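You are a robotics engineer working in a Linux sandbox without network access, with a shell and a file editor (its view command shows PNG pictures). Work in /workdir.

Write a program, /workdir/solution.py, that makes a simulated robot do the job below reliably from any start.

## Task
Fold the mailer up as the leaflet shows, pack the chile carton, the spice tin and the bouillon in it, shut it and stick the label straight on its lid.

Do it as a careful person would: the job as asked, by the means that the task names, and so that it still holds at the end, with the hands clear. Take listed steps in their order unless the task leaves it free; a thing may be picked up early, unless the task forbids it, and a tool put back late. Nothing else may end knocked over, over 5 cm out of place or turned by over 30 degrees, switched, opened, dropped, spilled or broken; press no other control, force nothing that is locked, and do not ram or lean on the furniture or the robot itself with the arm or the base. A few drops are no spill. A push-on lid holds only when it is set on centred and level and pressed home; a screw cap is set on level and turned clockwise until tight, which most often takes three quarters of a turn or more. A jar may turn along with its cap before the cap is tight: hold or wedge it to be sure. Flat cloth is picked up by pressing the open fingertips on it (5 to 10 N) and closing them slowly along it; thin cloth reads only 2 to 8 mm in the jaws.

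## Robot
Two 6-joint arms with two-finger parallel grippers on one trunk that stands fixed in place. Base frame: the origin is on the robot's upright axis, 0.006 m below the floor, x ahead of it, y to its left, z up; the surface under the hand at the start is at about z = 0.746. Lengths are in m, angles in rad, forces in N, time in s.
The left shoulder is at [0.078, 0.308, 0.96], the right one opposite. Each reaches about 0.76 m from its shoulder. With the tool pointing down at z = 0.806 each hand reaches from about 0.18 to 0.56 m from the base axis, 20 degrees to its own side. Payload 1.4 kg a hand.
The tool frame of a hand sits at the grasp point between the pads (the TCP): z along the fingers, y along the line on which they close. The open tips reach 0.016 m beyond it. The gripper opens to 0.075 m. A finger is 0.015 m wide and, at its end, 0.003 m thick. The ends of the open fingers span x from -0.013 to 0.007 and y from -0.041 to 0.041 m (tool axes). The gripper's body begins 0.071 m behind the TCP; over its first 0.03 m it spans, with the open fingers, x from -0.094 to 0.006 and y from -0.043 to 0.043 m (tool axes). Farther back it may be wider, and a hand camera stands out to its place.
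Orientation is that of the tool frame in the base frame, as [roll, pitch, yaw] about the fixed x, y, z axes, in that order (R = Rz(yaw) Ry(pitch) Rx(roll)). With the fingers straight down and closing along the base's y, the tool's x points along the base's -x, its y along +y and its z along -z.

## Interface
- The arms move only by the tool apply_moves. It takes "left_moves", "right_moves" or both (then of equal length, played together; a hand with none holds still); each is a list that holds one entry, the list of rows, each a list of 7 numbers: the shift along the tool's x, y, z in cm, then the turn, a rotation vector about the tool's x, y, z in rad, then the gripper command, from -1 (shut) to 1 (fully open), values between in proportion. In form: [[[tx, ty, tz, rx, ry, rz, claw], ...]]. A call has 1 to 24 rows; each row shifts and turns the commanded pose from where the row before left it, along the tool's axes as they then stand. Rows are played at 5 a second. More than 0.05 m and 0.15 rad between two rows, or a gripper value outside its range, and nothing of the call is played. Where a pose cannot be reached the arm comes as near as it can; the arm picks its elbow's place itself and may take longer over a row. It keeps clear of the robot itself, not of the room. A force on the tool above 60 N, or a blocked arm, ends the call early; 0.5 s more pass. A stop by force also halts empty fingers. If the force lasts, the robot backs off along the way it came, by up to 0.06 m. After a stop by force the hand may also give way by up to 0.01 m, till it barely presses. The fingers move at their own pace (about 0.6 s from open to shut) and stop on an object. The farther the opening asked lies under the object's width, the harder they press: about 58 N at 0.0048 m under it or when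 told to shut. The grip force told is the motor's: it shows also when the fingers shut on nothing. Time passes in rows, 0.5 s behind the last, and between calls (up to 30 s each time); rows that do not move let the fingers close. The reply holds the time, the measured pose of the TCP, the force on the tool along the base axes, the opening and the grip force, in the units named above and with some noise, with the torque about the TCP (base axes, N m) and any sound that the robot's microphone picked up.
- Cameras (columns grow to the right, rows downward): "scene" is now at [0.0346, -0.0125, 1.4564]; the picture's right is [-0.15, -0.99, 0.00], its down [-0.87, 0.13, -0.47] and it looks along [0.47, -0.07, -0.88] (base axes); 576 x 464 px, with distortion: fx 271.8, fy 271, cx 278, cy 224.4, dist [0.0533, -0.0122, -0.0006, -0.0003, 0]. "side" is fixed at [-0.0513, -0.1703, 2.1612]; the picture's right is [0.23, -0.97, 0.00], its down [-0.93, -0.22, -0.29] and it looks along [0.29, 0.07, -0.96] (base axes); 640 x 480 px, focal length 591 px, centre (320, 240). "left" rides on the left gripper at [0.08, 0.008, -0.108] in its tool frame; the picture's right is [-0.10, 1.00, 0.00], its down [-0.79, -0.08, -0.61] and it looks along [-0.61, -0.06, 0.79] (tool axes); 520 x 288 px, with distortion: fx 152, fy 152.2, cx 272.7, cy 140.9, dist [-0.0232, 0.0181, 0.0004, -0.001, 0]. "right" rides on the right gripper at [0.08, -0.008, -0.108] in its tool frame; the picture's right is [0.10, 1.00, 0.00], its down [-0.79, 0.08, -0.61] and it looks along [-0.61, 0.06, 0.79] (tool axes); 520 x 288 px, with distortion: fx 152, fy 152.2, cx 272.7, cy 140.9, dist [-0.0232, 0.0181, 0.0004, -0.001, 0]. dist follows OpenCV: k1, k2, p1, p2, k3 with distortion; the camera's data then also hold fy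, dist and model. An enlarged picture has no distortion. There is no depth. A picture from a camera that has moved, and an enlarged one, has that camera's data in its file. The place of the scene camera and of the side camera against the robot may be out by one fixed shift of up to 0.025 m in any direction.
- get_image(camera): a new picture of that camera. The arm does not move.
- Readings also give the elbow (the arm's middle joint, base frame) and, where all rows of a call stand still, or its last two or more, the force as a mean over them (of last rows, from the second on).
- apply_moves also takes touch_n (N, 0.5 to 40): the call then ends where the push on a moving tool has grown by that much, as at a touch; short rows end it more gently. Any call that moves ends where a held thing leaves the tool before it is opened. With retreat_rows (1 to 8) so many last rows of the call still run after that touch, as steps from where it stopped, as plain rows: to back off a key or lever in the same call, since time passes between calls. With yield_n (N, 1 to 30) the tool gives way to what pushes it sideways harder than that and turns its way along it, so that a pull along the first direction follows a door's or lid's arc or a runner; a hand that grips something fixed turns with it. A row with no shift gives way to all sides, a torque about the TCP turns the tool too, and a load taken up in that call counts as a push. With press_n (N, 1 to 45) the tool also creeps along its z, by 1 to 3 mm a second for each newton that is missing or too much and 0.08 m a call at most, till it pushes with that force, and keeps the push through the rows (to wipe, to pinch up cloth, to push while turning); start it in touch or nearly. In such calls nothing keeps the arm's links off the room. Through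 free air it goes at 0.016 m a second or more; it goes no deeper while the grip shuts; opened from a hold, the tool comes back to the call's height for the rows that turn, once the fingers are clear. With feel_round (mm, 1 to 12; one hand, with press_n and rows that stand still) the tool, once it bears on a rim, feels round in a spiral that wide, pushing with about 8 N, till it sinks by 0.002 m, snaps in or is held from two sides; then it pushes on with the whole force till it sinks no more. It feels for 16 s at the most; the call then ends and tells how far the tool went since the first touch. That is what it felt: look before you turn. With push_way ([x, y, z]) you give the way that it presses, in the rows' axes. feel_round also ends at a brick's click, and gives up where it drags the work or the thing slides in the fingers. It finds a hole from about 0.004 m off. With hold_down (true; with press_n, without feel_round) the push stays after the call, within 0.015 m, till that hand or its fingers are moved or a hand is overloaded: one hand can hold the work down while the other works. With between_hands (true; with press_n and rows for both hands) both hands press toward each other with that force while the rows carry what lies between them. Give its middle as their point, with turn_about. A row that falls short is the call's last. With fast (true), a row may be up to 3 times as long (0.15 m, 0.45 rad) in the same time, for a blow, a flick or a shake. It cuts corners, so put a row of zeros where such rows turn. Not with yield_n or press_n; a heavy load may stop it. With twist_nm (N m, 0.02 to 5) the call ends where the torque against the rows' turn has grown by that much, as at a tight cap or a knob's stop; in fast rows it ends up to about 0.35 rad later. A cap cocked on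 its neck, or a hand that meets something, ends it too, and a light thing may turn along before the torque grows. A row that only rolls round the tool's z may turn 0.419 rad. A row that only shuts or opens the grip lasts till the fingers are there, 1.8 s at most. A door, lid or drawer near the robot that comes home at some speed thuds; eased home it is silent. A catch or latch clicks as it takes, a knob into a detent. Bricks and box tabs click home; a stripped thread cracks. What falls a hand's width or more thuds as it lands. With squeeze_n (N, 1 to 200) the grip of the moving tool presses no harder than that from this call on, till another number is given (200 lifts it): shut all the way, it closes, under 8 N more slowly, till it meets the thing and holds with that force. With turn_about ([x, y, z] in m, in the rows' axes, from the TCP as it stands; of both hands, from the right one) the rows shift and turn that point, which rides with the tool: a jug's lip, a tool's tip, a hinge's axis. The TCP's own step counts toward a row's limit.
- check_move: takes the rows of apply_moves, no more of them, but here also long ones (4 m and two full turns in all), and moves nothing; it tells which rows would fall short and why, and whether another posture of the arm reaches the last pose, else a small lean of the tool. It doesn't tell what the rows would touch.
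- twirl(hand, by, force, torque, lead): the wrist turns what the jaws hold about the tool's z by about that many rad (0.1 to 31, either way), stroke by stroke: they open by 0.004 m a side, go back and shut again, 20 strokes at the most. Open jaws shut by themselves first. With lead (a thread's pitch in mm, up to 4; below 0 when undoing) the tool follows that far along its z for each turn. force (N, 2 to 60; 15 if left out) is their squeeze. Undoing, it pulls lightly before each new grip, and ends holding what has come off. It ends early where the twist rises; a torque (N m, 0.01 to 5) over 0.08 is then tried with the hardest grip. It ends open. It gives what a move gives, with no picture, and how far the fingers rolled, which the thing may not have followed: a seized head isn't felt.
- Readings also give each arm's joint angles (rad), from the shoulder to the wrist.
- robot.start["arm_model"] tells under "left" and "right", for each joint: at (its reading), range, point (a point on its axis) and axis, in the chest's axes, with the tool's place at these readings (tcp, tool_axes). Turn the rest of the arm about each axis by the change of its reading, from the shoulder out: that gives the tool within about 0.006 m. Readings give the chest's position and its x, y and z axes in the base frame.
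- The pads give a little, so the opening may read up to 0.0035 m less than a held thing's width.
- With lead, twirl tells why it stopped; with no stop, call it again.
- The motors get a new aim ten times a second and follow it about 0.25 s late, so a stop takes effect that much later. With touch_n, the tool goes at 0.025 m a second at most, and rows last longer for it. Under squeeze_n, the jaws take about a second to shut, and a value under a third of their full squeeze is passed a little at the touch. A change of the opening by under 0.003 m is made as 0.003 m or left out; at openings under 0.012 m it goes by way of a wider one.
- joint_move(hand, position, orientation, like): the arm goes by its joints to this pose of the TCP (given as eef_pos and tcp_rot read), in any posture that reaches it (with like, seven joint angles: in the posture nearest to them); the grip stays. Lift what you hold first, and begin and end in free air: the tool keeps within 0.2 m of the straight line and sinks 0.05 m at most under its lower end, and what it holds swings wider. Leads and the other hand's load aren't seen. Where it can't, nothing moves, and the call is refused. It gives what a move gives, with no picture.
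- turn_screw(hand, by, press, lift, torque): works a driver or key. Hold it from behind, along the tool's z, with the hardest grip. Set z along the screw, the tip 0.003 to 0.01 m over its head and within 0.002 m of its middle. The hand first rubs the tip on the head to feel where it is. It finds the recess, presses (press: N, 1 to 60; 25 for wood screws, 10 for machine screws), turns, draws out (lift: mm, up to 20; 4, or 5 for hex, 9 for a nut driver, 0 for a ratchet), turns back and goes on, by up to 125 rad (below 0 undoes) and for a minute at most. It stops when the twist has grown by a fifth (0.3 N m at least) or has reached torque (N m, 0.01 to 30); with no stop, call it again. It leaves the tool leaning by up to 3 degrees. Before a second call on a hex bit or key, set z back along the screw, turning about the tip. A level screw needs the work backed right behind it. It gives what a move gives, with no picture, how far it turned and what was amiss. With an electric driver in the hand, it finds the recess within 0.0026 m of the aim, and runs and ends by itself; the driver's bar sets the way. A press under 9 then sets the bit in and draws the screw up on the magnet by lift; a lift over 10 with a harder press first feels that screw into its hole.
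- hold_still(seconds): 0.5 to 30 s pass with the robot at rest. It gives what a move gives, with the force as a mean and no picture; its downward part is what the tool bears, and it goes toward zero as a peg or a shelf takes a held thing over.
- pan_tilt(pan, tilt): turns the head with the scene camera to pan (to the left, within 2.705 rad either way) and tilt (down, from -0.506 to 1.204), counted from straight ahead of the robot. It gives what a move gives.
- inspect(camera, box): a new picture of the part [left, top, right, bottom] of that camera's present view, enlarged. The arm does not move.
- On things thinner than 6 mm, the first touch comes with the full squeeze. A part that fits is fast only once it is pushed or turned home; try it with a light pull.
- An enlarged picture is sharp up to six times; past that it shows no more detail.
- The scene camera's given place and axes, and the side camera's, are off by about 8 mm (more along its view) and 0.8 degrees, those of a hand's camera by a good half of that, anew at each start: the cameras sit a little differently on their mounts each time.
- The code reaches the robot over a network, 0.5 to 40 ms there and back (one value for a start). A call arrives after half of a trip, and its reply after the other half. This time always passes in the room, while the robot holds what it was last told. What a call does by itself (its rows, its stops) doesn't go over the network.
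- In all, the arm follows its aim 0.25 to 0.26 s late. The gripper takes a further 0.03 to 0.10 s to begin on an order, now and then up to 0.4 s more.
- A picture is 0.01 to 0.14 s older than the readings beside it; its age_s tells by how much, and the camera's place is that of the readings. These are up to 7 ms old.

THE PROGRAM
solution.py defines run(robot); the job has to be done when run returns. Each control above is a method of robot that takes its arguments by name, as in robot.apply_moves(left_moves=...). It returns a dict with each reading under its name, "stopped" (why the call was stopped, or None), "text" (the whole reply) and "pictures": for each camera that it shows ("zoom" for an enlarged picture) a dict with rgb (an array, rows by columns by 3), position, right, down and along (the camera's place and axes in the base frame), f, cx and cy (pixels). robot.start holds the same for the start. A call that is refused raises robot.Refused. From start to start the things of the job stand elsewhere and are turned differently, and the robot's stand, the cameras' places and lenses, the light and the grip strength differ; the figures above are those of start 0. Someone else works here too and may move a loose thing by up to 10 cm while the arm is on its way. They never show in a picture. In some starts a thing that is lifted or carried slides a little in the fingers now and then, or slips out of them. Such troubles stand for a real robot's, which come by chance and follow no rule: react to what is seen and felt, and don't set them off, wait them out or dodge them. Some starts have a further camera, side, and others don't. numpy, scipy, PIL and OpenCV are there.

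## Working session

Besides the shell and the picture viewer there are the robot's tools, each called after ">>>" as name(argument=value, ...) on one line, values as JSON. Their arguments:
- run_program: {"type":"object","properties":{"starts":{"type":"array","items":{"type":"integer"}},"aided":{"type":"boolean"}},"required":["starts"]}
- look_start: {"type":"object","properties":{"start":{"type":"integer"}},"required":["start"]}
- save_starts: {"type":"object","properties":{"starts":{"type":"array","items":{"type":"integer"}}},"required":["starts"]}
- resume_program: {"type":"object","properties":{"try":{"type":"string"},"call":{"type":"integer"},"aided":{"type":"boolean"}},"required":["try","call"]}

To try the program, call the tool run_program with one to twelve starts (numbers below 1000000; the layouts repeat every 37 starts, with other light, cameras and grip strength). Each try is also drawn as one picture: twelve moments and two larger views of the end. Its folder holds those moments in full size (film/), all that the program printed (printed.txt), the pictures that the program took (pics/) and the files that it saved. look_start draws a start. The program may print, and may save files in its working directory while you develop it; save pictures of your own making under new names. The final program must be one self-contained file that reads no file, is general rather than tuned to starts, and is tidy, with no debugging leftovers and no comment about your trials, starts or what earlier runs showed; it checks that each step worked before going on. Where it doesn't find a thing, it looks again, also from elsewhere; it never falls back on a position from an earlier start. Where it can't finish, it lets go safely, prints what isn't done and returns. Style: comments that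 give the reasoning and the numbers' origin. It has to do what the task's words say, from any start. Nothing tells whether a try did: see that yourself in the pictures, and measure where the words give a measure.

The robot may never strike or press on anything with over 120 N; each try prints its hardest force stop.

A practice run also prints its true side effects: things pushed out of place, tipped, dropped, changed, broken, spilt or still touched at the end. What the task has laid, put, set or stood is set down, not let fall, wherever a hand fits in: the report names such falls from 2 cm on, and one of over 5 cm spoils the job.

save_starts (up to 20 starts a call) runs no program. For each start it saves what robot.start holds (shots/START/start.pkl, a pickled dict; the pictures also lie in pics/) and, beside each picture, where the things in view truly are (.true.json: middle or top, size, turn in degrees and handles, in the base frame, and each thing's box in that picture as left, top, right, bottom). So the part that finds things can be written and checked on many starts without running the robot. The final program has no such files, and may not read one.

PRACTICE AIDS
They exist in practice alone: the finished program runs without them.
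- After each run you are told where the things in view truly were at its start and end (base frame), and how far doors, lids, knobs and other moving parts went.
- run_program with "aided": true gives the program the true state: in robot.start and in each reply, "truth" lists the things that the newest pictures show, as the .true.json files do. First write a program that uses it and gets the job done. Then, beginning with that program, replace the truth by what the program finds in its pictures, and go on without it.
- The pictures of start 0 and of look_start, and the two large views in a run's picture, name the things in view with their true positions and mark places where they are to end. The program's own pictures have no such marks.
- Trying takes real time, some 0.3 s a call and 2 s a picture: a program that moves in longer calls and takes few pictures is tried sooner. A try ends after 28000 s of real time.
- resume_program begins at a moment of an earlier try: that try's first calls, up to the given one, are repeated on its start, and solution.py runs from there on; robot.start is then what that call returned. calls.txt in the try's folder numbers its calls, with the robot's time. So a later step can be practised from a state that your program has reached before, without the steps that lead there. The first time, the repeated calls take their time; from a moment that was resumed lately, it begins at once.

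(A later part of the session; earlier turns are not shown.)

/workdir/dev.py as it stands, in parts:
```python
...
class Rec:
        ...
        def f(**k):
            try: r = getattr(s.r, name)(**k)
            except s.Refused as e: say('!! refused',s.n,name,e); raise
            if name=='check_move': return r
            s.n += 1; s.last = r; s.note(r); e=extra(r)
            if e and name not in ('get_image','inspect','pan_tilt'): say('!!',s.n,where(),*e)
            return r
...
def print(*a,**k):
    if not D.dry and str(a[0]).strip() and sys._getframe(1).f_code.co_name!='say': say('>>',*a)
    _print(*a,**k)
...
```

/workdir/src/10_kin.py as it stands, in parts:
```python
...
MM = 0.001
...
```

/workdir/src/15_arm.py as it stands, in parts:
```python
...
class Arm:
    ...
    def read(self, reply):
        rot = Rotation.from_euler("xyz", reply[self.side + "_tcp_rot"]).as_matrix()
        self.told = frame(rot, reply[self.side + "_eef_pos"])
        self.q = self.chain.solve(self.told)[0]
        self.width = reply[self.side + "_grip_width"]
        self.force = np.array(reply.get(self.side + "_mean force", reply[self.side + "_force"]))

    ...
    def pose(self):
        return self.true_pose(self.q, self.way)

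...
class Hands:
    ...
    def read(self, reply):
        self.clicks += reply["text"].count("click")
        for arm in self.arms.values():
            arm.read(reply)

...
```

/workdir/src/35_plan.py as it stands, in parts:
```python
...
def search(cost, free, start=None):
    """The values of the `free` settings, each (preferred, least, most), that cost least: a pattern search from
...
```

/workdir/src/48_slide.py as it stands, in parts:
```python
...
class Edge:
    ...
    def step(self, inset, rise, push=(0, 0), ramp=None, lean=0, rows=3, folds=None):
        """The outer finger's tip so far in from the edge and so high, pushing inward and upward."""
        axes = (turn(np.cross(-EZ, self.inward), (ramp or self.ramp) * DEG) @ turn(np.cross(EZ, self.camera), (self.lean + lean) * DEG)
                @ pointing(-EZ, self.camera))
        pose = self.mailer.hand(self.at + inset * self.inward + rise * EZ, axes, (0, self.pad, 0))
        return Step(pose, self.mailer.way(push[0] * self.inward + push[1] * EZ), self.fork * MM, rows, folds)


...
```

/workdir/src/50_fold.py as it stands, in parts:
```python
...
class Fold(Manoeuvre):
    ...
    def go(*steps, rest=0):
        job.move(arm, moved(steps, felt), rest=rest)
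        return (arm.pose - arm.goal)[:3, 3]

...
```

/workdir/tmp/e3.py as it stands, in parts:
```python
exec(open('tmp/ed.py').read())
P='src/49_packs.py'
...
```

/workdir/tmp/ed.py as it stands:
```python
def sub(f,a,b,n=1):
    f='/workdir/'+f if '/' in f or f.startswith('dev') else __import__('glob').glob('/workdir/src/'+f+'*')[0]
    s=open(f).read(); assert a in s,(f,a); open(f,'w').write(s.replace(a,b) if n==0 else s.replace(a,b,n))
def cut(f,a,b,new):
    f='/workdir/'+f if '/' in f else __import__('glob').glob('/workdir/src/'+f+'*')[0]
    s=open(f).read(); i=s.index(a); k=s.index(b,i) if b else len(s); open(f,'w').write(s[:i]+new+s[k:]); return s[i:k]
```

```bash
cd /workdir && sed -n 1,215p src/50_fold.py
```

```text
# ------------------------------------------------------- folding up the tray

# A crease springs back to about 0.58 of the angle at which it was held for some seconds. So each is folded to
# about 150 degrees to rest at 90. The steps below give mm and degrees in the mailer's frame, and forces in N.

class Fold(Manoeuvre):
    """A manoeuvre that is to leave some creases at these angles; the first of them at no less than `least`."""

    def __init__(self, arm, make, touch, leaves, least, play=Job.move, **free):
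        super().__init__(arm, make, touch, **free)
        self.leaves, self.least, self.play, self.crease = leaves, least, play, next(iter(leaves))
        self.tries = 0
        self.secure = lambda: True      # what else has to hold


def swaying(**leans):
    """Settings for a hand's lean at the start of a manoeuvre and at its end."""
    return leans | {"last_" + name: value for name, value in leans.items()}


def swayed(arm, leans, share):
    share = np.clip(share, 0, 1)
    return leaning(arm, *((1 - share) * leans[name] + share * leans["last_" + name] for name in ("out", "back", "spin")))


def pressing(x, y, force):
    """A way to hold the mailer: pressed on the table, where that is clear of the other hand's steps."""
    def hold(job, arm, beside):
        def make(x, y, out, back, spin):
            above, near, on = (job.mailer.hand((x, y, z), leaning(arm, out, back, spin)) for z in (30, 10, 3))
            return [Step(above, opening=0), Step(near, rows=2), Step(on, rows=3), Step(on, counter - force * EZ)]

        # The table's friction alone takes only about 9 N, so the hold also pulls against half of the other hand's push.
        pushes = np.array([NO_PUSH] + [step.push for step in beside if step.push is not None])
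        counter = (pushes.max(0) + pushes.min(0)) * (-0.5, -0.5, 0)
        *steps, last = job.steps_for(Manoeuvre(arm, make, x=x, y=y, out=(30, 0, 42), back=(15, -15, 35), spin=(0, -90, 130)), beside)
        job.reach(arm, steps[0])
        job.move(arm, steps[1:], rest=0)
        if arm.pose[2, 3] > arm.goal[2, 3] + 0.012:
            raise Trouble("something is in the holding hand's way")
        # The robot calls a press that needs too great a lead "blocked" and lets off: then press less.
        for less in (0, 5, 10):
            if not job.hands.move({arm: Step(last.pose, last.push + less * EZ, rows=4)}):
                break

    return hold


def fold_in_turn(job, hold, *folds):
    """Make some folds with one hand while the other holds the mailer."""
    mailer, arm = job.mailer, folds[0].arm

    def left_to_do():
        return [fold for fold in folds if mailer.angles[fold.crease] < fold.least or not fold.secure()]

    def attempt():
        making_room(job)
        todo, before, steps = left_to_do(), dict(mailer.angles), []
        for fold in todo:
            steps += job.steps_for(fold)
            mailer.angles |= fold.leaves
        mailer.angles = before
        job.steadying = job.other(arm)
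        hold(job, job.steadying, steps)
        job.look_if_still()
        for fold in todo:
            first, *steps = job.steps_for(fold)
            job.reach(arm, first)
            fold.tries += 1
            fold.play(job, arm, steps)
            mailer.angles |= fold.leaves
            job.park(arm)
            if fold is not todo[-1]:
                job.look(fold.leaves)
            if fold in left_to_do():
                break

    insist(job, "fold the " + " and the ".join(dict.fromkeys(fold.crease for fold in folds)), lambda: not left_to_do(), attempt,
           [name for fold in folds for name in fold.leaves], tries=5 + len(folds))


def prise(job, arm, edge, lift, tries):
    """The tip is blunt and cannot wedge under flat card. So it lifts the edge by friction, by `lift` mm, and eases off:
    the crease's own friction then keeps the edge a good mm off the table, which is enough for the tip.
    Tells how far the table and the edge were felt to be from where they were expected."""
    def go(*steps, rest=0):
        job.move(arm, moved(steps, felt), rest=rest)
        return (arm.pose - arm.goal)[:3, 3]

    felt, inward, rise = np.zeros(3), job.mailer.way(edge.inward), -1
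    felt += (go(edge.step(-3 - tries, 8), edge.step(-2 - tries, -2, (0, -1)), rest=2) - 2 * MM) * EZ
    go(edge.step(0, rise, (3.5, 0)), rest=2)
    top = arm.pose[2, 3] + lift * MM
    while rise < lift + 8 and (short := (top - arm.pose[2, 3]) / MM) > 0.5:      # the joints stick, so go by the readings
        rise += max(short, 1.2)
        lag = go(edge.step(0, rise, (3.5, 0), rows=2))
    felt += np.clip(lag @ inward - 2 * MM, -4 * MM, 2 * MM) * inward
    go(edge.step(0, rise, rows=8), edge.step(-4.5, rise, rows=4), edge.step(-3.5, -2, (0, -1)), edge.step(0, -2, (5, -1)))
    return felt


def push_along(job, arm, steps):
    """Work against a spring of uncertain force. Where the hand falls short it pushes harder from then on,
    by the 0.2 N a mm with which the arms give way."""
    more = 0
    for step in steps:
        for _ in range(3):
            job.move(arm, [Step(step.pose, step.push + more * unit(step.push), rows=step.rows)])
            short = (step.pose - arm.pose)[:3, 3] @ unit(step.push) / MM
            if short < 2.5:
                break
            more += 0.2 * min(short, 6)
        if short < -13:      # nothing takes up the push
            raise Trouble("the finger has slipped off")


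def front_wall_lift(job, arm):
    def edge_at(x):
        return Edge(job.mailer, (arm.sign * x, -129.4), EY, arm.sign * EX, fork=38, ramp=9)

    def make(x, ramp, lean):
        def behind(angle, force, radius=None):
            # As the wall rises the tip also draws toward the crease, and so works its way under.
            run, rise = polar(radius or np.interp(angle, (0, 10, 60), (62, 61, 50)), angle)
            return edge_at(x).step(63 - run, rise, polar(force, np.interp(angle, (0, 25, 60, 150), (-5, 32, 25, -60))),
                                   np.interp(angle, (60, 100), (ramp, 10)), np.interp(angle, (25, 100), (0, lean)),
                                   folds={"front wall": angle})

        now = job.mailer.angles["front wall"]
        first = edge_at(x).step(-6, 30) if now < 5 else moved([behind(max(now - 20, 0), 0, 75)], 0.02 * EZ)[0]
        # A crease that has been folded before resists fully only from where that ended.
        pushes = [behind(angle, np.interp(angle, (now, now / 0.58), (0, 5.8)) if now > 5 else 5.8)
                  for angle in (0, 10, 25, 40, 55, 70, 90, 110, 128) if angle > now - 25]
        # Past 145 degrees the ears would buckle.
        return [first, *pushes, *behind(144, 5.8).held(15), behind(115, 3), behind(90, 0), behind(70, 0), behind(66, 0, 85)]

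    def play(job, arm, steps):
        if job.mailer.angles["front wall"] < 5:
            steps = moved(steps, prise(job, arm, edge_at(fold.settings["x"]), (3.4, 2.7, 2)[fold.tries % 3], fold.tries))
            push_along(job, arm, steps[:3])
            del steps[:3]
        job.move(arm, steps)

    fold = Fold(arm, make, {"front wall": 40}, {"front wall": 83, "left front ear": -5, "right front ear": -5}, 72, play,
                x=(26, 24, 40), ramp=(22, 12, 24), lean=(25, 0, 35))
    return fold


def by_front_wall(job, arm, beside, upright=87, force=15):
    """A way to hold the mailer once its front wall is up. This also sets that wall almost upright:
    if it leant inward at all, the side walls would catch on it."""
    def make(x, lean):
        above, on = (on_front_wall(job.mailer, arm, x, lean, radius) for radius in (85, 36))
        return [Step(above, opening=0.03), Step(on), Step(on_front_wall(job.mailer, arm, x, lean, 36, upright), -force * EZ, 0.003)]

    above, on, down = job.steps_for(Manoeuvre(arm, make, {"front wall": 50, "lid": 0}, x=(25, 0, 65), lean=(20, 0, 38)), beside)
    job.reach(arm, above)
    job.move(arm, [on], rest=0)
    job.grip(arm, 35)
    job.move(arm, [Step(shifted(down.pose, (arm.pose - on.pose)[:3, 3]), down.push, rows=3)])
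    job.mailer.angles["front wall"] = max(job.mailer.angles["front wall"], 88)


def tipped(pose, degrees):
    """A pose of the blank with its left side raised about its right edge; below 0, the other way round."""
    edge = np.sign(degrees) * 0.2 * EX
    return pose @ frame(pos=edge) @ frame(turn(EY, degrees * DEG)) @ frame(pos=-edge)


def blank_tipping(job, place):
    """Lift the blank's left side by its front wall, draw it to a place and set it down."""
    mailer = job.mailer

    def make(x, lean):
        def at(pose, **more):
            return on_front_wall(Mailer(pose, mailer.angles), job.right, x, lean, **more)

        return [Step(at(mailer.pose, radius=85), opening=0.04), Step(at(mailer.pose), rows=3),
                Step(at(tipped(mailer.pose, 13)), opening=0, rows=5), Step(at(tipped(place, 13))),
                Step(at(place, angle=80), rows=6), Step(at(place, angle=80), opening=0.04, rows=3), Step(at(place, radius=85, angle=80))]

    return Manoeuvre(job.right, make, {"front wall": 40}, x=(30, 25, 60), lean=(15, 0, 35))


def on_lower_finger(mailer, y, ahead, back=14, load=0, out=0, slope=0):
    """The open left hand with the lid on its lower finger, at some angle of the back wall. That finger's inner face is level:
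    the loose blank would slide off a finger's back."""
    folds = {"back wall": back, "lid": 10 * load}
    lid = mailer.folded(folds)["lid"]
    at = carry(lid, np.array([-70 - ahead / 4, y, -2]) * MM) / MM - (*polar(out, ahead), 0)
    rot = pointing((*polar(1, ahead), -slope), (0, -1, (14 - back) / 200 + slope * (0.3 + np.sin(ahead * DEG))))
    return Step(mailer.hand(at, rot, (6, 37, 0)), mailer.way(2.5 * load * lid[:3, 2]), 0.074, 2, folds if load else None)


def start_back_wall(job):
    """The back wall has no free edge, so it is raised by the lid. To let a left finger in under that, past the weak
    crease of the wing, the right hand tips the blank up; then it changes over to holding the floor."""
    def lifting(y, ahead):
        return [on_lower_finger(mailer, y, ahead, *at) for at in ((14,), (25, 0.7), (38, 1), (52, 1), (64, 1), (64, 1), (48, 0.5), (24,), (20, 0, 100))]

    def entering(ahead, slope):
        """The hand goes in sloping, which keeps its camera over the raised side of the blank."""
        return [on_lower_finger(Mailer(flat, mailer.angles), lift.settings["y"], ahead, back, 0, out, slope) for back, out in ((17, 100), (8, 12))]

    mailer, left, right = job.mailer, job.left, job.right
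    making_room(job)
    tipping = job.steps_for(blank_tipping(job, job.work_place))
    job.reach(right, tipping[0])
    job.look_if_still()
    job.move(right, tipping[1:2])
    job.grip(right, 30)
    job.steadying, lag = right, right.pose - right.goal
    job.move(right, tipping[2:4])
    mailer.pose = flat = shifted(job.work_place, (right.pose - right.goal - lag)[:3, 3] * (1, 1, 0))
    lift = Manoeuvre(left, lifting, {"left lid wing": 90, "lid": 90}, y=(220, 200, 225), ahead=(10, 0, 40))
```

```bash
cd /workdir && W=135 ./lq 25 140 304 | grep -v -E "recheck|^plan|look" | head -120
```

```text
142 slide_blank l-220,12,10 e2,-4,0 f0,0,1 r220,12,10 e-1,-2,-2 f0,1,1 |
146 slide_blank l-220,12,1 e-1,3,3 f0,0,7 r219,12,1 e2,-4,3 f1,-1,9 |
147 slide_blank l-215,12,10 e2,-1,0 f-5,1,-2 w39.6/2 r215,12,10 e-2,-4,-2 f4,0,-2 w40.5/2 | MAI300,155,737/-76/0 Lo1.8 Ro1.3
148 slide_blank l-188,167,10 e2,1,1 f-4,-3,1 w39.6/3 r232,76,10 e-4,-2,0 f5,-4,1 w40.3/2 | MAI413,163,737/-88/0
149 slide_blank l-200,169,43 e-1,0,-3 f0,0,-2 r244,74,43 e-2,1,-1 f0,0,-2 | MAI413,162,737/-88/0 Lo0.1 Ro-0.0
150 insist l-227,12,73 e-1,1,-4 f0,0,-2 |
152 insist r227,12,73 e-2,1,2 f0,0,-1 |
162 hold r0,28,3 e-4,-3,2 f2,-4,2 |
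163 hold r0,28,3 e1,-11,-16 f-1,3,27 | MAI413,163,737/-88/0
166 go l-40,-114,1 e-2,-5,2 f0,-2,9 |
167 go l-40,-111,2 e-3,-6,1 f0,-7,8 w39.8/3 |
168 go l-40,-111,4 e0,3,1 f1,-3,-3 | MAI414,163,737/-88/0
169 go l-40,-110,1 e-3,-3,2 f-1,-8,7 w39.8/2 |
170 push_along l-40,-110,7 e-3,2,2 f1,-3,-1 w39.6/2 | MAI415,163,737/-88/0
171 push_along l-40,-108,17 e-3,0,1 f-1,-5,-5 w39.8/3 | F9
172 push_along l-40,-100,31 e18,34,23 f1,0,-1 | F0.0
>> While trying to fold the front wall: the finger has slipped off.
173 insist l-40,-100,61 e4,4,2 f-1,0,-2 |
175 insist r1,28,33 e-3,-6,-5 f-1,1,-1 | MAI414,162,737/-88/0
187 hold r0,28,3 e-6,1,5 f0,-1,0 |
188 hold r0,28,3 e0,-9,-17 f0,0,27 |
191 go l-40,-115,1 e-3,-5,1 f1,-2,9 |
192 go l-40,-111,1 e-4,-7,1 f0,-7,7 w39.8/2 |
193 go l-40,-111,3 e-1,3,1 f0,-2,-2 |
194 go l-40,-110,0 e-3,-3,3 f0,-8,6 w39.8/2 |
195 push_along l-40,-110,6 e-2,2,2 f1,-2,0 w39.6/2 | MAI415,162,737/-88/0
196 push_along l-40,-108,17 e-2,0,1 f1,-5,-4 w39.8/3 | F8
197 push_along l-40,-100,31 e17,33,20 f0,0,-2 | F-0.0
>> While trying to fold the front wall: the finger has slipped off.
198 insist l-40,-100,61 e3,4,3 f1,0,-2 |
200 insist r0,28,33 e-4,-3,-2 f-1,3,0 | MAI414,161,737/-88/0
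212 hold r0,28,3 e-5,2,6 f2,-2,1 |
213 hold r0,28,3 e3,-8,-16 f-1,3,27 | MAI414,162,737/-88/0
216 go l-40,-116,1 e-3,-6,2 f0,-1,9 |
217 go l-40,-111,2 e-5,-8,1 f0,-7,6 w39.8/2 |
218 go l-40,-111,5 e-1,3,1 f0,-3,-3 w39.6/2 | MAI414,161,737/-88/0 F1.4
219 go l-40,-110,1 e-4,-4,2 f0,-9,7 w39.8/3 |
220 push_along l-40,-110,7 e-2,1,2 f1,-3,0 |
221 push_along l-40,-108,17 e-3,0,0 f0,-5,-5 w39.8/2 | F9
222 push_along l-40,-100,31 e18,34,23 f0,0,-1 | MAI415,161,737/-88/0 F0.0
>> While trying to fold the front wall: the finger has slipped off.
223 insist l-40,-100,61 e2,2,2 f0,0,-1 |
225 insist r0,28,33 e0,-6,-6 f-3,5,-1 | MAI414,161,737/-88/0
237 hold r0,28,3 e-4,-1,3 f4,-4,2 |
238 hold r0,28,3 e2,-10,-16 f1,1,27 | MAI414,162,737/-88/0
241 go l-40,-117,1 e-3,-6,2 f0,-2,11 |
242 go l-40,-111,2 e-4,-10,1 f0,-8,7 w39.8/2 |
243 go l-40,-111,4 e0,3,1 f0,-3,-2 w39.5/2 | MAI415,161,737/-88/0
244 go l-40,-110,1 e-3,-4,2 f0,-8,9 w39.8/3 |
245 push_along l-40,-110,7 e-2,1,2 f1,-2,-1 w39.6/2 |
246 push_along l-40,-108,17 e-2,0,1 f1,-6,-4 w39.8/2 | F8
247 push_along l-40,-100,31 e17,33,20 f0,0,-2 | F-0.0
>> While trying to fold the front wall: the finger has slipped off.
248 insist l-40,-100,61 e3,4,2 f0,1,-2 |
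250 insist r0,28,33 e-2,-6,-13 f0,2,-2 | MAI415,162,737/-88/0
262 hold r0,28,3 e-3,-1,1 f3,-5,2 |
263 hold r0,28,3 e1,-9,-17 f2,0,27 | MAI415,163,737/-88/0
266 go l-40,-118,1 e-4,-7,1 f0,-2,10 |
267 go l-40,-111,1 e-4,-11,1 f0,-8,8 w39.8/2 |
268 go l-40,-111,3 e0,3,2 f1,-3,-3 w39.6/2 |
269 go l-40,-110,0 e-3,-5,3 f-1,-9,8 w39.8/2 |
270 push_along l-40,-110,7 e-2,2,2 f1,-2,-1 w39.6/2 | MAI416,163,737/-88/0
271 push_along l-40,-108,17 e16,32,20 f0,-2,-3 |
>> While trying to fold the front wall: the finger has slipped off.
272 insist l-40,-108,47 e0,4,3 f0,0,-1 |
274 insist r1,27,33 e0,-7,-13 f0,0,-2 | MAI415,162,737/-88/0
286 hold r0,28,3 e-4,0,4 f1,-2,2 |
287 hold r0,28,3 e1,-8,-16 f0,2,27 | MAI414,162,737/-88/0
290 go l-40,-119,1 e-4,-6,2 f0,-2,9 |
291 go l-40,-111,2 e-5,-11,1 f0,-8,7 w39.8/3 |
292 go l-40,-111,5 e8,17,7 f1,0,-1 | MAI415,162,737/-88/0
293 go l-40,-109,1 e-2,2,3 f-1,-6,3 w39.6/2 |
294 push_along l-40,-109,7 e-3,0,3 f1,-2,-2 w39.8/2 |
295 push_along l-40,-107,17 e-3,-1,1 f0,-6,-5 w39.8/2 | F9
296 push_along l-40,-99,31 e18,34,25 f1,0,-1 | F0.1
>> While trying to fold the front wall: the finger has slipped off.
297 insist l-40,-99,61 e3,3,3 f0,0,-1 |
299 insist r0,28,33 e-1,-6,-10 f0,0,-1 | MAI414,161,737/-88/0
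FAIL Trouble('could not fold the front wall') phases:2916 front_wall:2357 fold_in_turn:2021 insist:1413
```

```bash
cd /workdir && cat > tmp/fw.py <<'E'
import glob,re,sys
for d in sorted(sum((glob.glob(f'runs/{r}_start*') for r in sys.argv[1:]),[])):
    try: L=open(d+'/log.txt').read().split('\n')
    except: continue
    out=[];cur=[];n=0
    for l in L:
        if l.startswith('== front_wall'): break
        m=re.match(r'(\d+) (go|push_along) ([lr])(\S+) e(\S+) f(\S+)(.*)',l)
        if m:
            g=[int(v) for v in m[4].split(',')]; e=[int(v) for v in m[5].split(',')]; f=m[6].split(',')
            F=re.search(r' F(-?[\d.]+)',m[7])
            cur.append(f"{m[2][0]}{g[1]+e[1]},{g[2]+e[2]}({f[1]},{f[2]})"+(f"F{F[1]}" if F else '')); side=m[3]+str(g[0])
        elif cur and not l.startswith('plan'):
            n+=1
            if n<=3: print(d[5:].replace('_start','/'),side,' '.join(cur),'FAIL' if l.startswith('>>') else '')
            cur=[]
E
python3 tmp/fw.py 083 084 085 | cut -c1-190; grep -n "class Edge" -A32 src/*.py | cut -d- -f3- | cut -c1-170
```

```text
083/0 l-26 g-117,3(-1,7) g-108,4(-4,2) g-108,4(-3,-2) g-108,5(-4,-3)F1.3 g-108,6(-3,-3) g-108,3(-6,3) p-108,8(-4,0) p-108,16(-6,-4)F8 p-104,29(-6,-5)F20 p-104,31(-7,-4) p-103,32(-7,-4)F23 
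083/11 r40 g-118,3(-2,6) g-111,4(-5,2) g-110,4(-3,-2) g-110,5(-4,-3)F1.0 g-110,5(-4,-3) g-110,6(-3,-2)F2.4 g-110,4(-7,4)F1.1 p-110,9(-3,0) p-110,16(-5,-4)F8 p-105,29(-6,-5)F19 p-104,31(-6,-5
083/18 l-29 g-117,2(-1,7) g-109,2(-5,4) g-109,3(-3,-3) g-108,5(-2,-3)F1.4 g-109,6(-2,-3)F2.4 g-114,2(-8,5)F1.0 p-109,8(-3,0) p-108,15(-6,-3)F7 p-106,28(-6,-5)F20 p-104,31(-7,-4) p-104,31(-7,
083/22 l-30 g-118,3(-1,9) g-116,3(-6,5) g-109,5(-3,-2) g-109,6(-3,-3)F1.3 g-113,3(-7,7) p-109,9(-3,0) p-109,16(-6,-4)F6 p-71,51(-1,-2)F0.0 FAIL
083/22 l-31 g-118,3(-1,10) g-115,3(-7,6) g-109,4(-2,-2) g-109,4(-3,-3) g-109,5(-2,-2) g-109,6(-3,-2)F1.2 g-113,4(-7,7) p-109,9(-4,2) p-109,16(-6,-4)F7 p-105,28(-6,-5)F19 p-105,30(-6,-5) p-10
083/23 l-40 g-116,3(-1,6) g-108,4(-5,3) g-108,4(-4,-2) g-108,5(-3,-2) g-108,5(-3,-2) g-108,9(-2,-2)F3.4 g-108,4(-7,5)F1.1 p-109,9(-3,1) p-108,15(-5,-4)F7 p-103,28(-6,-5)F18 p-102,29(-6,-5) p
083/28 l-36 g-116,2(-1,7) g-110,3(-5,4) g-109,3(-4,-2) g-109,5(-4,-3)F1.1 g-109,7(-3,-3)F2.3 g-109,3(-6,4) p-110,8(-4,1) p-109,15(-5,-4)F7 p-106,27(-6,-5)F18 p-105,29(-7,-5) p-104,30(-7,-4)F
083/3 r37 g-117,3(0,7) g-109,4(-4,1) g-109,4(-3,-2) g-108,6(-3,-2) g-108,6(-2,-3)F1.2 g-108,7(-4,-3) g-108,4(-7,4) p-108,9(-3,1) p-108,15(-6,-4)F7 p-104,27(-6,-5)F18 p-104,29(-6,-5) p-103,30
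083/5 l-34 g-116,2(-1,5) g-108,3(-5,2) g-108,3(-3,-3) g-108,3(-3,-2)F1.0 g-108,5(-3,-3)F2.1 g-108,3(-7,3) p-108,7(-4,1) p-108,15(-5,-4)F8 p-104,27(-7,-5)F20 p-103,29(-7,-4) p-103,30(-7,-4) 
083/7 r40 g-116,3(-1,6) g-109,3(-5,3) g-109,4(-4,-2) g-109,5(-3,-2)F1.2 g-109,5(-3,-2) g-109,3(-8,4) p-110,9(-4,1) p-109,15(-6,-3)F7 p-105,28(-6,-5)F20 p-105,29(-7,-4) p-104,30(-8,-3) 
083/8 l-39 g-118,2(-1,10) g-117,2(-7,9) g-109,3(-3,-3) g-109,4(-3,-3) g-109,4(-4,-2)F1.5 g-111,3(-6,8) p-109,8(-3,1) p-109,15(-6,-4)F9 p-105,27(-6,-5)F20 p-104,28(-7,-4) p-104,29(-7,-4) 
083/9 l-35 g-118,3(-2,8) g-109,4(-4,3) g-109,5(-2,-2) g-109,6(-3,-2)F1.9 g-108,4(-5,4) p-109,9(-3,0) p-109,17(-5,-4)F8 p-105,30(-6,-5)F19 p-105,31(-6,-5) p-104,32(-7,-4) 
084/12 l-27 g-118,2(-2,8) g-117,1(-7,6) g-109,4(-3,-2)F1.1 g-116,1(-8,6) p-108,6(-3,-2) p-107,16(-6,-4)F10 p-103,28(-6,-5)F23 
084/19 l-32 g-116,3(-1,7) g-109,4(-4,1) g-109,3(-3,-2) g-109,5(-3,-3)F1.6 g-109,5(-4,-3) g-109,3(-5,3) p-110,8(-4,0) p-109,15(-6,-4)F8 p-106,28(-6,-5)F20 p-105,29(-7,-4) p-104,31(-7,-4)F24 
084/2 l-40 g-118,3(-1,6) g-108,5(-3,1) g-108,6(-2,-2)F1.2 g-108,6(-2,-3) g-107,4(-6,2) p-107,10(-3,-1) p-106,17(-5,-4)F8 p-102,30(-6,-5)F21 
084/20 l-36 g-117,2(-1,8) g-116,2(-7,6) g-109,4(-3,-2) g-109,4(-3,-2) g-109,6(-4,-3)F1.8 g-114,2(-8,9) p-109,7(-3,0) p-109,15(-6,-4)F9 p-105,28(-6,-5)F21 p-104,29(-7,-5) p-104,29(-7,-4) 
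084/24 r39 g-118,1(-1,7) g-110,2(-5,3) g-110,3(-4,-1) g-109,2(-4,-2) g-109,5(-3,-2)F1.4 g-112,2(-6,5) p-109,7(-3,1) p-109,14(-6,-4)F6 p-106,25(-6,-5)F16 p-105,27(-6,-5) p-104,28(-7,-4) 
084/25 l-39 g-118,3(-2,10) g-116,3(-7,6) g-109,5(-3,-3) g-109,6(-3,-3)F1.5 g-115,3(-9,9) p-110,9(-3,-1) p-109,17(-6,-4)F8 p-67,54(0,-1)F0.1 FAIL
084/25 l-38 g-120,3(-2,10) g-118,3(-7,7) g-109,5(-4,-1) g-114,4(-8,8) p-109,9(-3,1) p-109,18(-6,-4)F8 p-67,52(0,-1)F-0.0 FAIL
084/25 l-38 g-121,3(-2,10) g-120,3(-7,7) g-109,5(-4,-3) g-109,6(-3,-3)F1.9 g-115,3(-8,7) p-110,9(-3,1) p-109,18(-6,-5)F10 p-105,30(-6,-5)F21 p-104,30(-6,-5) p-104,30(-7,-4) 
084/26 l-40 g-116,3(0,5) g-109,4(-4,0) g-108,4(-4,-2) g-109,6(-3,-3)F1.8 g-108,3(-7,3) p-108,8(-3,-1) p-109,17(-6,-4)F9 p-105,31(-6,-5)F22 p-104,32(-7,-4) 
084/27 l-40 g-115,2(-1,8) g-109,3(-5,2) g-109,3(-4,-2) g-109,4(-3,-2) g-109,7(-3,-4)F3.0 g-112,3(-7,5)F1.1 p-108,8(-4,1) p-108,14(-6,-4)F6 p-105,28(-7,-5)F18 p-105,29(-7,-5) p-104,30(-8,-4) 
084/28 l-30 g-118,3(-1,7) g-108,4(-4,2) g-108,4(-2,-1) g-108,5(-2,-3)F1.2 g-108,6(-3,-2) g-108,4(-7,5) p-109,9(-3,1) p-108,15(-5,-4)F8 p-104,28(-7,-5)F19 p-104,29(-7,-4) p-103,31(-8,-4) 
084/33 l-33 g-109,7(-6,15) g-89,16(-2,-1) g-89,15(-1,-2) g-90,18(-1,-2) g-90,18(-1,-3) g-101,10(-9,9) p-79,29(2,-1) FAIL
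084/33 l-40 g-121,2(-2,6) g-109,3(-5,3) g-108,4(-3,-4)F1.1 g-108,5(-4,-2)F2.3 g-107,3(-7,5)F1.2 p-109,9(-3,0) p-108,17(-5,-4)F9 p-103,30(-6,-6)F21 p-103,30(-7,-5) 
084/35 r36 g-116,2(-1,6) g-109,3(-4,2) g-109,3(-4,-2) g-109,4(-4,-2)F1.3 g-109,6(-3,-3)F2.6 g-108,3(-7,6)F1.2 p-108,8(-3,1) p-108,15(-6,-4)F8 p-104,29(-6,-5)F21 p-103,31(-5,-4) 
084/9 l-39 g-118,3(-1,7) g-109,4(-4,3) g-109,6(-2,-3)F1.1 g-109,6(-2,-2) g-109,6(-2,-2) g-109,4(-6,4) p-109,9(-3,1) p-108,17(-6,-4)F8 p-105,28(-6,-5)F19 p-104,30(-6,-5) p-103,32(-7,-4)F22 
085/2 l-40 g-118,2(-2,8) g-115,3(-6,6) g-107,5(-3,-2) g-111,3(-8,5) p-107,9(-3,1) p-106,16(-6,-4)F6 p-67,52(-1,-2)F0.3 FAIL
085/2 l-40 g-121,2(-2,8) g-118,3(-6,6) g-108,5(-2,-1) g-108,3(-8,4) p-108,10(-4,2) p-107,16(-5,-4)F6 p-70,52(0,-1)F0.1 FAIL
085/2 l-40 g-120,2(-2,7) g-108,4(-4,1) g-107,6(-2,-3) g-107,7(-3,-4)F1.7 g-107,8(-3,-3)F2.8 g-114,3(-8,6)F1.3 p-108,10(-3,1) p-106,17(-6,-4)F8 p-102,30(-6,-6)F19 p-101,30(-6,-5) p-101,30(-7,
085/24 r32 g-117,1(-1,6) g-109,2(-5,2) g-110,3(-4,-1) g-110,3(-3,-2) g-109,6(-2,-3)F1.9 g-109,2(-7,5) p-109,8(-3,0) p-109,15(-5,-4)F7 p-106,26(-6,-5)F18 p-106,29(-6,-4) p-105,29(-7,-4) 
085/25 l-40 g-119,3(-2,9) g-117,3(-7,8) g-108,5(-3,-3) g-113,3(-8,7) p-108,9(-3,-1) p-108,18(-5,-5)F9 p-66,54(0,-1)F0.0 FAIL
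085/25 l-40 g-120,2(-2,9) g-118,2(-7,7) g-108,4(-2,-2) g-113,3(-8,6) p-108,8(-2,0) p-108,18(-5,-4)F8 p-67,51(0,-2)F-0.0 FAIL
085/25 l-40 g-122,3(-1,9) g-119,3(-7,6) g-108,6(-3,-3)F1.4 g-114,3(-9,7) p-109,9(-3,0) p-108,17(-5,-5)F9 p-66,54(0,-1)F0.0 FAIL
085/26 l-37 g-117,3(-1,6) g-108,4(-4,2) g-108,3(-4,-2) g-108,5(-3,-2)F1.4 g-109,7(-3,-2)F2.7 g-109,4(-8,6)F1.1 p-109,8(-3,1) p-108,16(-6,-4)F8 p-105,29(-6,-5)F21 p-104,30(-7,-5) p-104,31(-7,
085/28 l-30 g-118,3(-1,8) g-109,3(-5,4) g-108,4(-3,0) g-108,4(-3,-2) g-108,6(-2,-4)F1.9 g-108,3(-5,5) p-109,9(-3,1) p-108,15(-6,-4)F8 p-105,27(-6,-6)F18 p-104,29(-7,-4) p-103,30(-8,-4)F21 
085/29 l-40 g-118,2(-2,8) g-110,3(-5,3) g-110,4(-3,-2) g-109,6(-2,-3)F1.8 g-113,2(-8,8) p-110,8(-3,1) p-109,15(-6,-4)F7 p-106,28(-7,-5)F19 p-105,29(-8,-5) p-104,30(-8,-4) 
085/30 r40 g-117,2(-1,4) g-110,2(-5,1) g-110,3(-3,-2) g-110,3(-4,-2) g-109,5(-3,-2)F1.4 g-110,6(-3,-3)F2.5 g-109,2(-8,4)F1.3 p-109,7(-4,2) p-109,14(-6,-4)F7 p-107,25(-6,-5)F17 p-106,28(-7,-5
085/32 l-40 g-118,3(-1,7) g-109,4(-5,1) g-108,5(-3,-2) g-108,6(-3,-3)F1.1 g-108,7(-3,-3)F2.6 g-108,4(-7,4)F1.2 p-108,9(-3,0) p-108,15(-6,-4)F7 p-104,31(-7,-4)F22 p-104,31(-7,-4) p-103,32(-6,
085/33 l-40 g-120,2(-3,18) g-118,2(-8,10) g-108,4(-4,-1) g-115,2(-9,13) p-107,6(-3,0) p-83,26(-4,-3) FAIL
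085/33 l-40 g-120,2(-3,14) g-118,2(-8,14) g-109,5(-3,-2)F1.3 g-115,2(-10,11) p-109,6(-3,-1) p-108,14(-6,-5)F8 p-104,26(-7,-5)F20 p-103,28(-8,-4) p-103,28(-7,-5) 
085/35 r36 g-116,2(-1,7) g-109,3(-6,3) g-109,4(-4,-1) g-109,5(-4,-2)F1.4 g-109,5(-4,-2) g-107,3(-7,5) p-109,7(-3,0) p-108,16(-5,-4)F8 p-102,31(-5,-5)F22 
085/36 l-40 g-118,2(-1,6) g-109,3(-4,2) g-109,4(-3,-3) g-109,5(-3,-3)F1.9 g-109,3(-6,3) p-110,8(-3,-1) p-109,16(-5,-4)F9 p-104,30(-6,-5)F22 p-104,30(-6,-4) p-103,32(-7,-4) 
085/4 r33 g-118,3(-1,8) g-110,4(-5,2) g-110,5(-3,-4)F1.2 g-110,5(-4,-2) g-110,6(-3,-3)F2.2 g-110,7(-3,-3)F3.3 g-115,3(-8,6)F1.1 p-110,8(-3,0) p-110,15(-6,-4)F7 p-107,29(-6,-5)F20 p-106,30(-7
src/48_slide.py:3:class Edge:
    """A place on a free edge of the flat blank. `inward` is square to the edge, `camera` runs along it.
    The hand is open by `fork` mm and leans outward by `ramp` degrees, so that only its outer finger touches;
    it may also lean along the edge."""

    def __init__(self, mailer, at, inward, camera, fork=34, ramp=12, lean=0):
        self.mailer, self.at, self.inward, self.camera = mailer, np.append(at, 0), unit(inward), unit(camera)
        self.fork, self.ramp, self.lean = fork, ramp, lean
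        self.pad = -np.sign(np.cross(-EZ, self.camera) @ self.inward) * fork / 2      # the outer finger's tool y

    def step(self, inset, rise, push=(0, 0), ramp=None, lean=0, rows=3, folds=None):
        """The outer finger's tip so far in from the edge and so high, pushing inward and upward."""
        axes = (turn(np.cross(-EZ, self.inward), (ramp or self.ramp) * DEG) @ turn(np.cross(EZ, self.camera), (self.lean + lean) * DEG)
                @ pointing(-EZ, self.camera))
        pose = self.mailer.hand(self.at + inset * self.inward + rise * EZ, axes, (0, self.pad, 0))
        return Step(pose, self.mailer.way(push[0] * self.inward + push[1] * EZ), self.fork * MM, rows, folds)


def mirrored(places):
    return [(-x, y) for x, y in places]


# Places on the outline (mm) that face each other, across the blank or along it, to within the 17 degrees that friction allows.
RIGHT_EDGES = [(234.7, -12), (234.7, 12), (162.5, -86), (162.5, 86), (162.5, 102), (146, 194), (146, 215)]
FRONT_EDGES = [(50, -129.4), (85, -129.4), (120, -125.3), (205, -61.9)]
BACK_EDGES = [(10, 316.9), (50, 316.9), (130, 125.3), (205, 61.9)]
OPPOSITES = [pair for pair in (*product(mirrored(RIGHT_EDGES), RIGHT_EDGES),
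                               *product(FRONT_EDGES + mirrored(FRONT_EDGES), BACK_EDGES + mirrored(BACK_EDGES)))
             if np.abs(unit(np.subtract(*pair))).min() < 0.29]
BLANK_MIDDLE = frame(pos=(0, 0.065, 0))


def slide_path(start, end, bulge):
```

```bash
cd /workdir && python3 - <<'E'
exec(open('tmp/ed.py').read())
sub('50','''    felt, inward, rise = np.zeros(3)''','''    def slide_in(rise, inward_force, upward_force):
        """The table's friction may hold the tip short of the edge: then it bears down less and less."""
        floor = arm.pose[2, 3]
        for ease in (0, 1.5, 3, 4.5, 6):
            lag = go(edge.step(0, rise, (inward_force, upward_force + ease)), rest=1)
            if lag @ inward > -0.5 * MM or arm.pose[2, 3] > floor + 2 * MM:
                break

    felt, inward, rise = np.zeros(3)''')
sub('50','''    go(edge.step(0, rise, (3.5, 0)), rest=2)
''','''    slide_in(rise, 3.5, 0)
''')
sub('50',''', edge.step(-3.5, -2, (0, -1)), edge.step(0, -2, (5, -1)))
''',''', edge.step(-3.5, -2, (0, -1)))
    slide_in(-2, 5, -1)
''')
E
cat src/60_lid.py
```

```text
# ------------------------------------------------------------------- the lid

def flap_turn(job, arm, name, farthest, rest, **free):
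    """Take a flap of the lid between the fingers and turn it: a push against its unbroken crease would fold the lid instead."""
    mailer = job.mailer

    def make(x, lean, y=291, give=0):
        def at(angle, off=0, load=0, **more):
            folds = {name: angle, "lid": mailer.angles["lid"] - give * load}
            rot = turn(EZ, -arm.sign * lean * DEG) @ pointing(-EY, arm.sign * EX)
            pose = mailer.pose @ mailer.folded(folds)[name] @ frame(rot, np.array([arm.sign * x, y, 0]) * MM)
            # The tuck flap would take the lid along, so that is pushed back meanwhile, by `give` degrees.
            return Step(pose @ frame(pos=-off * MM * EZ), mailer.way((give and 2.2 + give / 13) * load * EY), folds=folds, **more)

        now = mailer.angles[name]
        *turning, last = (at(angle, load=1, opening=0) for angle in np.linspace(now + 30, farthest + 6 * fold.tries, 4))
        return [at(now, 55, opening=0.06), at(now), *turning, *last.held(5), at(rest), at(rest, opening=0.04, rows=4), at(rest, 55)]

    def play(job, arm, steps):
        job.move(arm, steps[:1])
        job.grip(arm, 30)
        job.move(arm, steps[1:])
        arm.holding = False

    fold = Fold(arm, make, {name: 70}, {name: rest}, rest - 12, play, lean=(70, 30, 90), **free)
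    return fold


def wing_push(job, arm):
    """Push a wing farther round by its middle. It is to rest square: under 85 degrees it would catch on the side wall,
    and over 100 it would come down on the packs."""
    mailer, name = job.mailer, arm.side + " lid wing"

    def make(**leans):
        def behind(angle, load=0.0, off=0):
            # The lid gives way to the push, and the finger has to follow or it would slide past the crease.
            folds = {name: angle, "lid": mailer.angles["lid"] + load * np.interp(angle, (60, 95, 150), (9, 0, -7 - deeper))}
            wing = mailer.folded(folds)[name]
            at = carry(wing, np.array([arm.sign * np.interp(angle, (40, 100), (134, 129)), 200, -6]) * MM) / MM
            return Step(mailer.hand(at, swayed(arm, leans, angle / 160), (0, 0, off)), mailer.way(2.2 * load * wing[:3, 2]), 0,
                        3, folds | {name: max(angle, now)})

        now = mailer.angles[name]
        deeper = min(0.6 * fold.tries, 1.2) * np.clip(92 - now, 0, 18)       # a degree of the lid makes about one of the wing's rest
        *pushes, last = (behind(angle, min((angle - now) / 35, 1)) for angle in np.linspace(now + 15, 158, 7))
        return [behind(now - 25, off=45), behind(now - 25), *pushes, *last.held(8), behind(125, 0.4), behind(75), behind(70, off=45)]

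    def play(job, arm, steps):
        job.move(arm, steps)
        fold.least = max(90 - 3 * fold.tries, 82)      # the pictures tell a wing's angle only to some degrees

    fold = Fold(arm, make, {name: 12}, {name: 90}, 95, play, **swaying(out=(55, 20, 85), back=(0, -25, 45), spin=(0, -90, 130)))
    return fold


def lid_flaps(job):
    # Resting at about 64 degrees, the tuck flap will press on the front wall from within and so hold the lid shut.
    flap = job.easiest(flap_turn(job, arm, "tuck flap", 115, 64, x=(55, 0, 62), give=(10, 1, 20)) for arm in (job.right, job.left))[1]
    for arm, first in ((job.other(flap.arm), []), (flap.arm, [flap])):      # once bent, the flap is in the holding arm's way
        wing = flap_turn(job, arm, arm.side + " lid wing", 68, 40, x=(126, 122, 130), y=(212, 200, 222))
        # The front wall is locked by now: holding it with a lean outward would tip the box.
        fold_in_turn(job, partial(by_front_wall, upright=91, force=20), *first, wing, wing_push(job, arm))


def flap_guide(job, arm):
    """Bring the lid down with its corner between the open fingers: the rear tip bears on the lid and the front one bends the
    tuck flap. The flap's end comes level with the front wall at 64 degrees of the lid, and passes behind it if bent by over 103."""
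    mailer = job.mailer
    now, rest = mailer.angles["lid"], mailer.angles["tuck flap"]

    def make(x, out):
        def on(lid, flap, behind, ahead, off=0, gap=None):
            """The tips are `behind` and `ahead` of the crease, the front one maybe `off` the flap; or the rear one is a `gap` from it."""
            folds = {"lid": lid, "tuck flap": flap}
            top, face = (mailer.folded(folds)[name] for name in folds)
            rear, front = (carry(panel, np.array([arm.sign * x, 259 + y, -1.5 - z]) * MM) for panel, y, z in ((top, -behind, 0), (face, ahead, off)))
            gap = rear - front if gap is None else gap
            # The pushes that balance both creases (N m): the flap's takes 0.08 and 0.0025 a degree, the lid's 0.01 a degree up to 0.3,
            # and more as the wings begin to rub.
            on_flap = 0 if off else (0.08 + 0.0025 * (flap - rest)) / (ahead * MM)
            moment = min(0.01 * (lid - now), 0.3) + np.interp(lid, (45, 70), (0, 0.15))
            on_lid = max(moment / MM - on_flap * (ahead + polar(129.5, flap)[0]), 0) / (129.5 - behind)
            rot = turn(EX, np.arctan2(gap[2], gap[1])) @ leaning(arm, out, 0, 90)
            return Step(mailer.hand((front + gap / 2) / MM, rot, (6, 0, 0)), mailer.way(on_lid * top[:3, 2] + on_flap * face[:3, 2]),
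                        np.linalg.norm(gap), 3, folds)

        # At first the front tip works alone, and the lid follows by about half of what the flap is bent.
        first, second = (on(max(now, min(now + lid, 54)), rest + flap, 0, 44, off, 0.066 * EY) for lid, flap, off in ((0, 0, 2), (10, 24, 0)))
        bending = [on(max(lid, now, min(now + 22, 54)), *more) for lid, *more in (
            (22, 100, 20, 44), (30, 103, 24, 45), (38, 106, 28, 45), (44, 112, 32, 44), (50, 118, 37, 42), (56, 120, 40, 41),
            (62, 120, 40, 39), (68, 118, 40, 37), (74, 111, 40, 34))]
        shut = on(92, 90, 20, 0, 20)
        return [*moved([first], 0.03 * EZ), first, second, *bending, on(78, 100, 35, 15, 15),
                *Step(shut.pose, -11 * EZ, shut.opening, 8, shut.folds).held(8), shut, *moved([shut], 0.05 * EZ)]

    return Manoeuvre(arm, make, {"tuck flap": 45, "lid": 45, "front wall": 12}, x=(15, -10, 55), out=(25, 0, 50))


def stop_finger(job, arm, end, x):
    """Set the shut fingers against the front wall (`end` is -1) or the back wall (1), in line with a push that would slide the box."""
    def make(x, out, back, spin):
        return [Step(job.mailer.hand((x, end * y, z), leaning(arm, out, back, spin)), opening=0, rows=3) for y, z in ((90, 75), (90, 44), (71, 44))]

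    return Manoeuvre(arm, make, dict.fromkeys(("lid", "back wall", "front wall"), 25),
                     x=(x, x - 25, x + 25), out=(40, 0, 75), back=(10 - 10 * end, -20, 45), spin=(70, -90, 130))


def lid_press(job, arm):
    """Press the lid's front edge down."""
    def make(x, out, back, spin):
        above, on, down, off = (job.mailer.hand((arm.sign * x, *at), leaning(arm, out, back, spin)) for at in (
            (-42, 140), (-48, 85), (-50, 65), (-50, 140)))
        return [Step(above, opening=0), Step(on, -4 * EZ, rows=8, folds={"lid": 82}), Step(down, rows=6, folds={"lid": 92}),
                *Step(down, -11 * EZ, rows=3, folds={"lid": 92}).held(8), Step(down, NO_PUSH, rows=3, folds={"lid": 92}), Step(off, rows=5)]

    return Manoeuvre(arm, make, dict.fromkeys(PANELS, 15), x=(0, -10, 60), out=(10, 0, 50), back=(5, -10, 35), spin=(20, -60, 130))


def tuck_in(job):
    """The box is light: the guiding hand first draws it forward and later pushes it back, unless the other hand is in the way."""
    def guided(steps, end, later=[]):
        above, near, on = job.steps_for(stop_finger(job, other, end, arm.sign * guide.settings["x"]), [Step(arm.goal), *steps, *later])
        job.reach(other, above)
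        job.move(other, [near, on], rest=0)
        axes, leads[other] = mailer.pose[:3, :3].T, np.zeros(3)
        for step in steps:
            job.bear_on({arm: step, other: on}, {arm: np.diag((0.6, 1, 1)) @ axes, other: axes[1:2]}, leads)
            if np.linalg.norm((step.pose - arm.pose)[:3, 3]) > 0.014 and np.linalg.norm(leads[arm]) > 0.025:
                raise Trouble("the lid has caught on a wall")
        for step in later:
            job.rub({arm: step, other: on})
        job.move(other, [near], rest=0)

    guide, mailer, leads = job.easiest(flap_guide(job, arm) for arm in (job.right, job.left))[1], job.mailer, {}
    arm, other, before = guide.arm, job.other(guide.arm), mailer.angles["lid"]
    job.reach(arm, guide.steps()[0])
    job.look_if_still()
    steps, job.steadying = guide.steps(), other
    job.move(arm, steps[:1])
    job.hands.settle(arm)
    change = next(count for count, step in enumerate(steps[1:], 2) if step.folds["lid"] >= 38)      # only then is there room behind the lid
    try:
        job.move(arm, steps[1:2], rest=0)
        if change > 2:
            guided(steps[2:change], -1)
            job.park(other)
            job.look()
            mailer.angles |= steps[change - 1].folds
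            steps = guide.steps()
        guided(steps[change:12], 1, steps[12:])
    except Trouble:     # the lid's corner is still between the fingers, and would be dragged along
        job.rub({arm: Step(arm.pose, NO_PUSH, 0.075, 4)})
        job.rub({arm: Step(frame(steps[0].pose[:3, :3], (*arm.pose[:2, 3], job.room.table + 0.24)), rows=12)})
        mailer.angles |= {"lid": max(before, 0.55 * mailer.angles["lid"]), "tuck flap": 70}
        raise
    mailer.angles |= {"lid": 91, "tuck flap": 90}


def keep_shut(job):
    """The pictures tell the lid's angle only to some degrees, so it is pressed at least once."""
    press = job.easiest(lid_press(job, arm) for arm in (job.left, job.right))[1]
    insist(job, "shut the lid", lambda: press.performed and job.mailer.angles["lid"] > 86, lambda: job.perform(press), ["lid"])


def shutting(job):
    def attempt():
        if job.mailer.angles["lid"] < 25:      # farther down, the lid covers the front wall by which the mailer is held
            lid_flaps(job)
        tuck_in(job)

    # Unless the flap holds it from within, the lid springs back to about 60 degrees.
    insist(job, "tuck in the flap", lambda: job.mailer.angles["lid"] > 76, attempt, ["lid", "tuck flap"], tries=4)
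    job.hiding = []
    job.covered |= {"tuck flap", "left lid wing", "right lid wing"}
    job.mailer.angles |= {"left lid wing": 90, "right lid wing": 90}
    keep_shut(job)
```

```bash
cd /workdir && W=150 ./lq 2 855 906 | grep -v -E "recheck" | head -70
```

```text
855 look 0.85 0.3,2.5/-0.0
859 look 0.85 0.3,2.5/0.0
== lid_flaps call 859 t1622 cpu240
862 look 0.85 0.3,2.4/0.2
863 tuck_in l-10,70,254 e-2,0,-4 f0,1,0 |
867 tuck_in l-10,70,224 e1,-5,0 f1,4,0 | tuck63
870 guided r1,-71,44 e-2,-3,2 f1,-1,2 | MAI408,95,735/-88/0
871 guided l-10,37,197 e-1,-10,-7 f1,3,2 r1,-71,44 e-1,-3,1 f1,-2,1 | MAI408,96,735/-88/0 lid10 tuck86
872 guided l-10,43,202 e-1,-9,-8 f0,-3,0 r1,-69,44 e-1,-5,0 f1,-2,2 | MAI408,95,735/-88/0 lid8
873 guided l-10,45,204 e-1,-8,-9 f-1,-3,0 r1,-69,44 e-1,-5,0 f1,-2,2 |
874 guided l-10,11,174 e-3,-2,-1 f0,2,4 r1,-69,44 e-1,-4,0 f1,-2,1 | MAI409,97,735/-88/0 lid17 tuck101
875 guided l-9,7,169 e-3,-1,-4 f0,2,3 r1,-69,44 e-1,-4,0 f1,-2,1 | lid20 tuck104
876 guided l-9,-6,157 e-3,-3,-1 f0,1,4 r1,-69,44 e-1,-4,0 f1,-2,1 | MAI410,96,735/-88/0 lid28
877 guided l-9,-15,143 e-1,1,0 f0,1,4 w47.4/3 r1,-69,44 e0,-4,0 f1,-2,1 | MAI417,94,735/-88/0 lid37 tuck101
878 guided l-9,-18,141 e0,2,1 f0,1,4 w47.4/3 r1,-69,44 e0,-4,0 f1,-2,1 | MAI418,94,735/-88/0
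879 guided l-9,-20,139 e0,3,1 f1,2,3 w47.4/3 r1,-69,44 e0,-4,0 f1,-2,2 |
880 guided r1,-90,44 e3,-2,-3 f-2,2,-1 |
882 tuck_in travel | lid40
884 look 0.79 0.6,1.4/-0.9 tuck99+6
887 look 0.78 0.7,1.4/-0.9 tuck99+6
890 look 0.54 -2.5,2.8/1.8 lid40-30 tuck99-51
891 tuck_in l-10,-18,140 e3,1,3 f-2,-2,1 | MAI420,92,735/-88/0 tuck89
892 tuck_in l-6,-17,239 e3,-3,-1 f-1,-3,-1 | MAI421,88,735/-87/0 lid22 tuck64
>> While trying to tuck in the flap: the mailer does not look as it should.
893 insist l-6,-17,269 e5,1,-2 f0,-3,-1 |
897 look 0.77 -0.2,2.0/0.1
901 look 0.78 -0.1,2.0/0.1
905 look 0.80 -0.2,2.0/0.1
FAIL Trouble('the mailer does not look as it should') phases:2916 shutting:2551 insist:1411 look:1391
```

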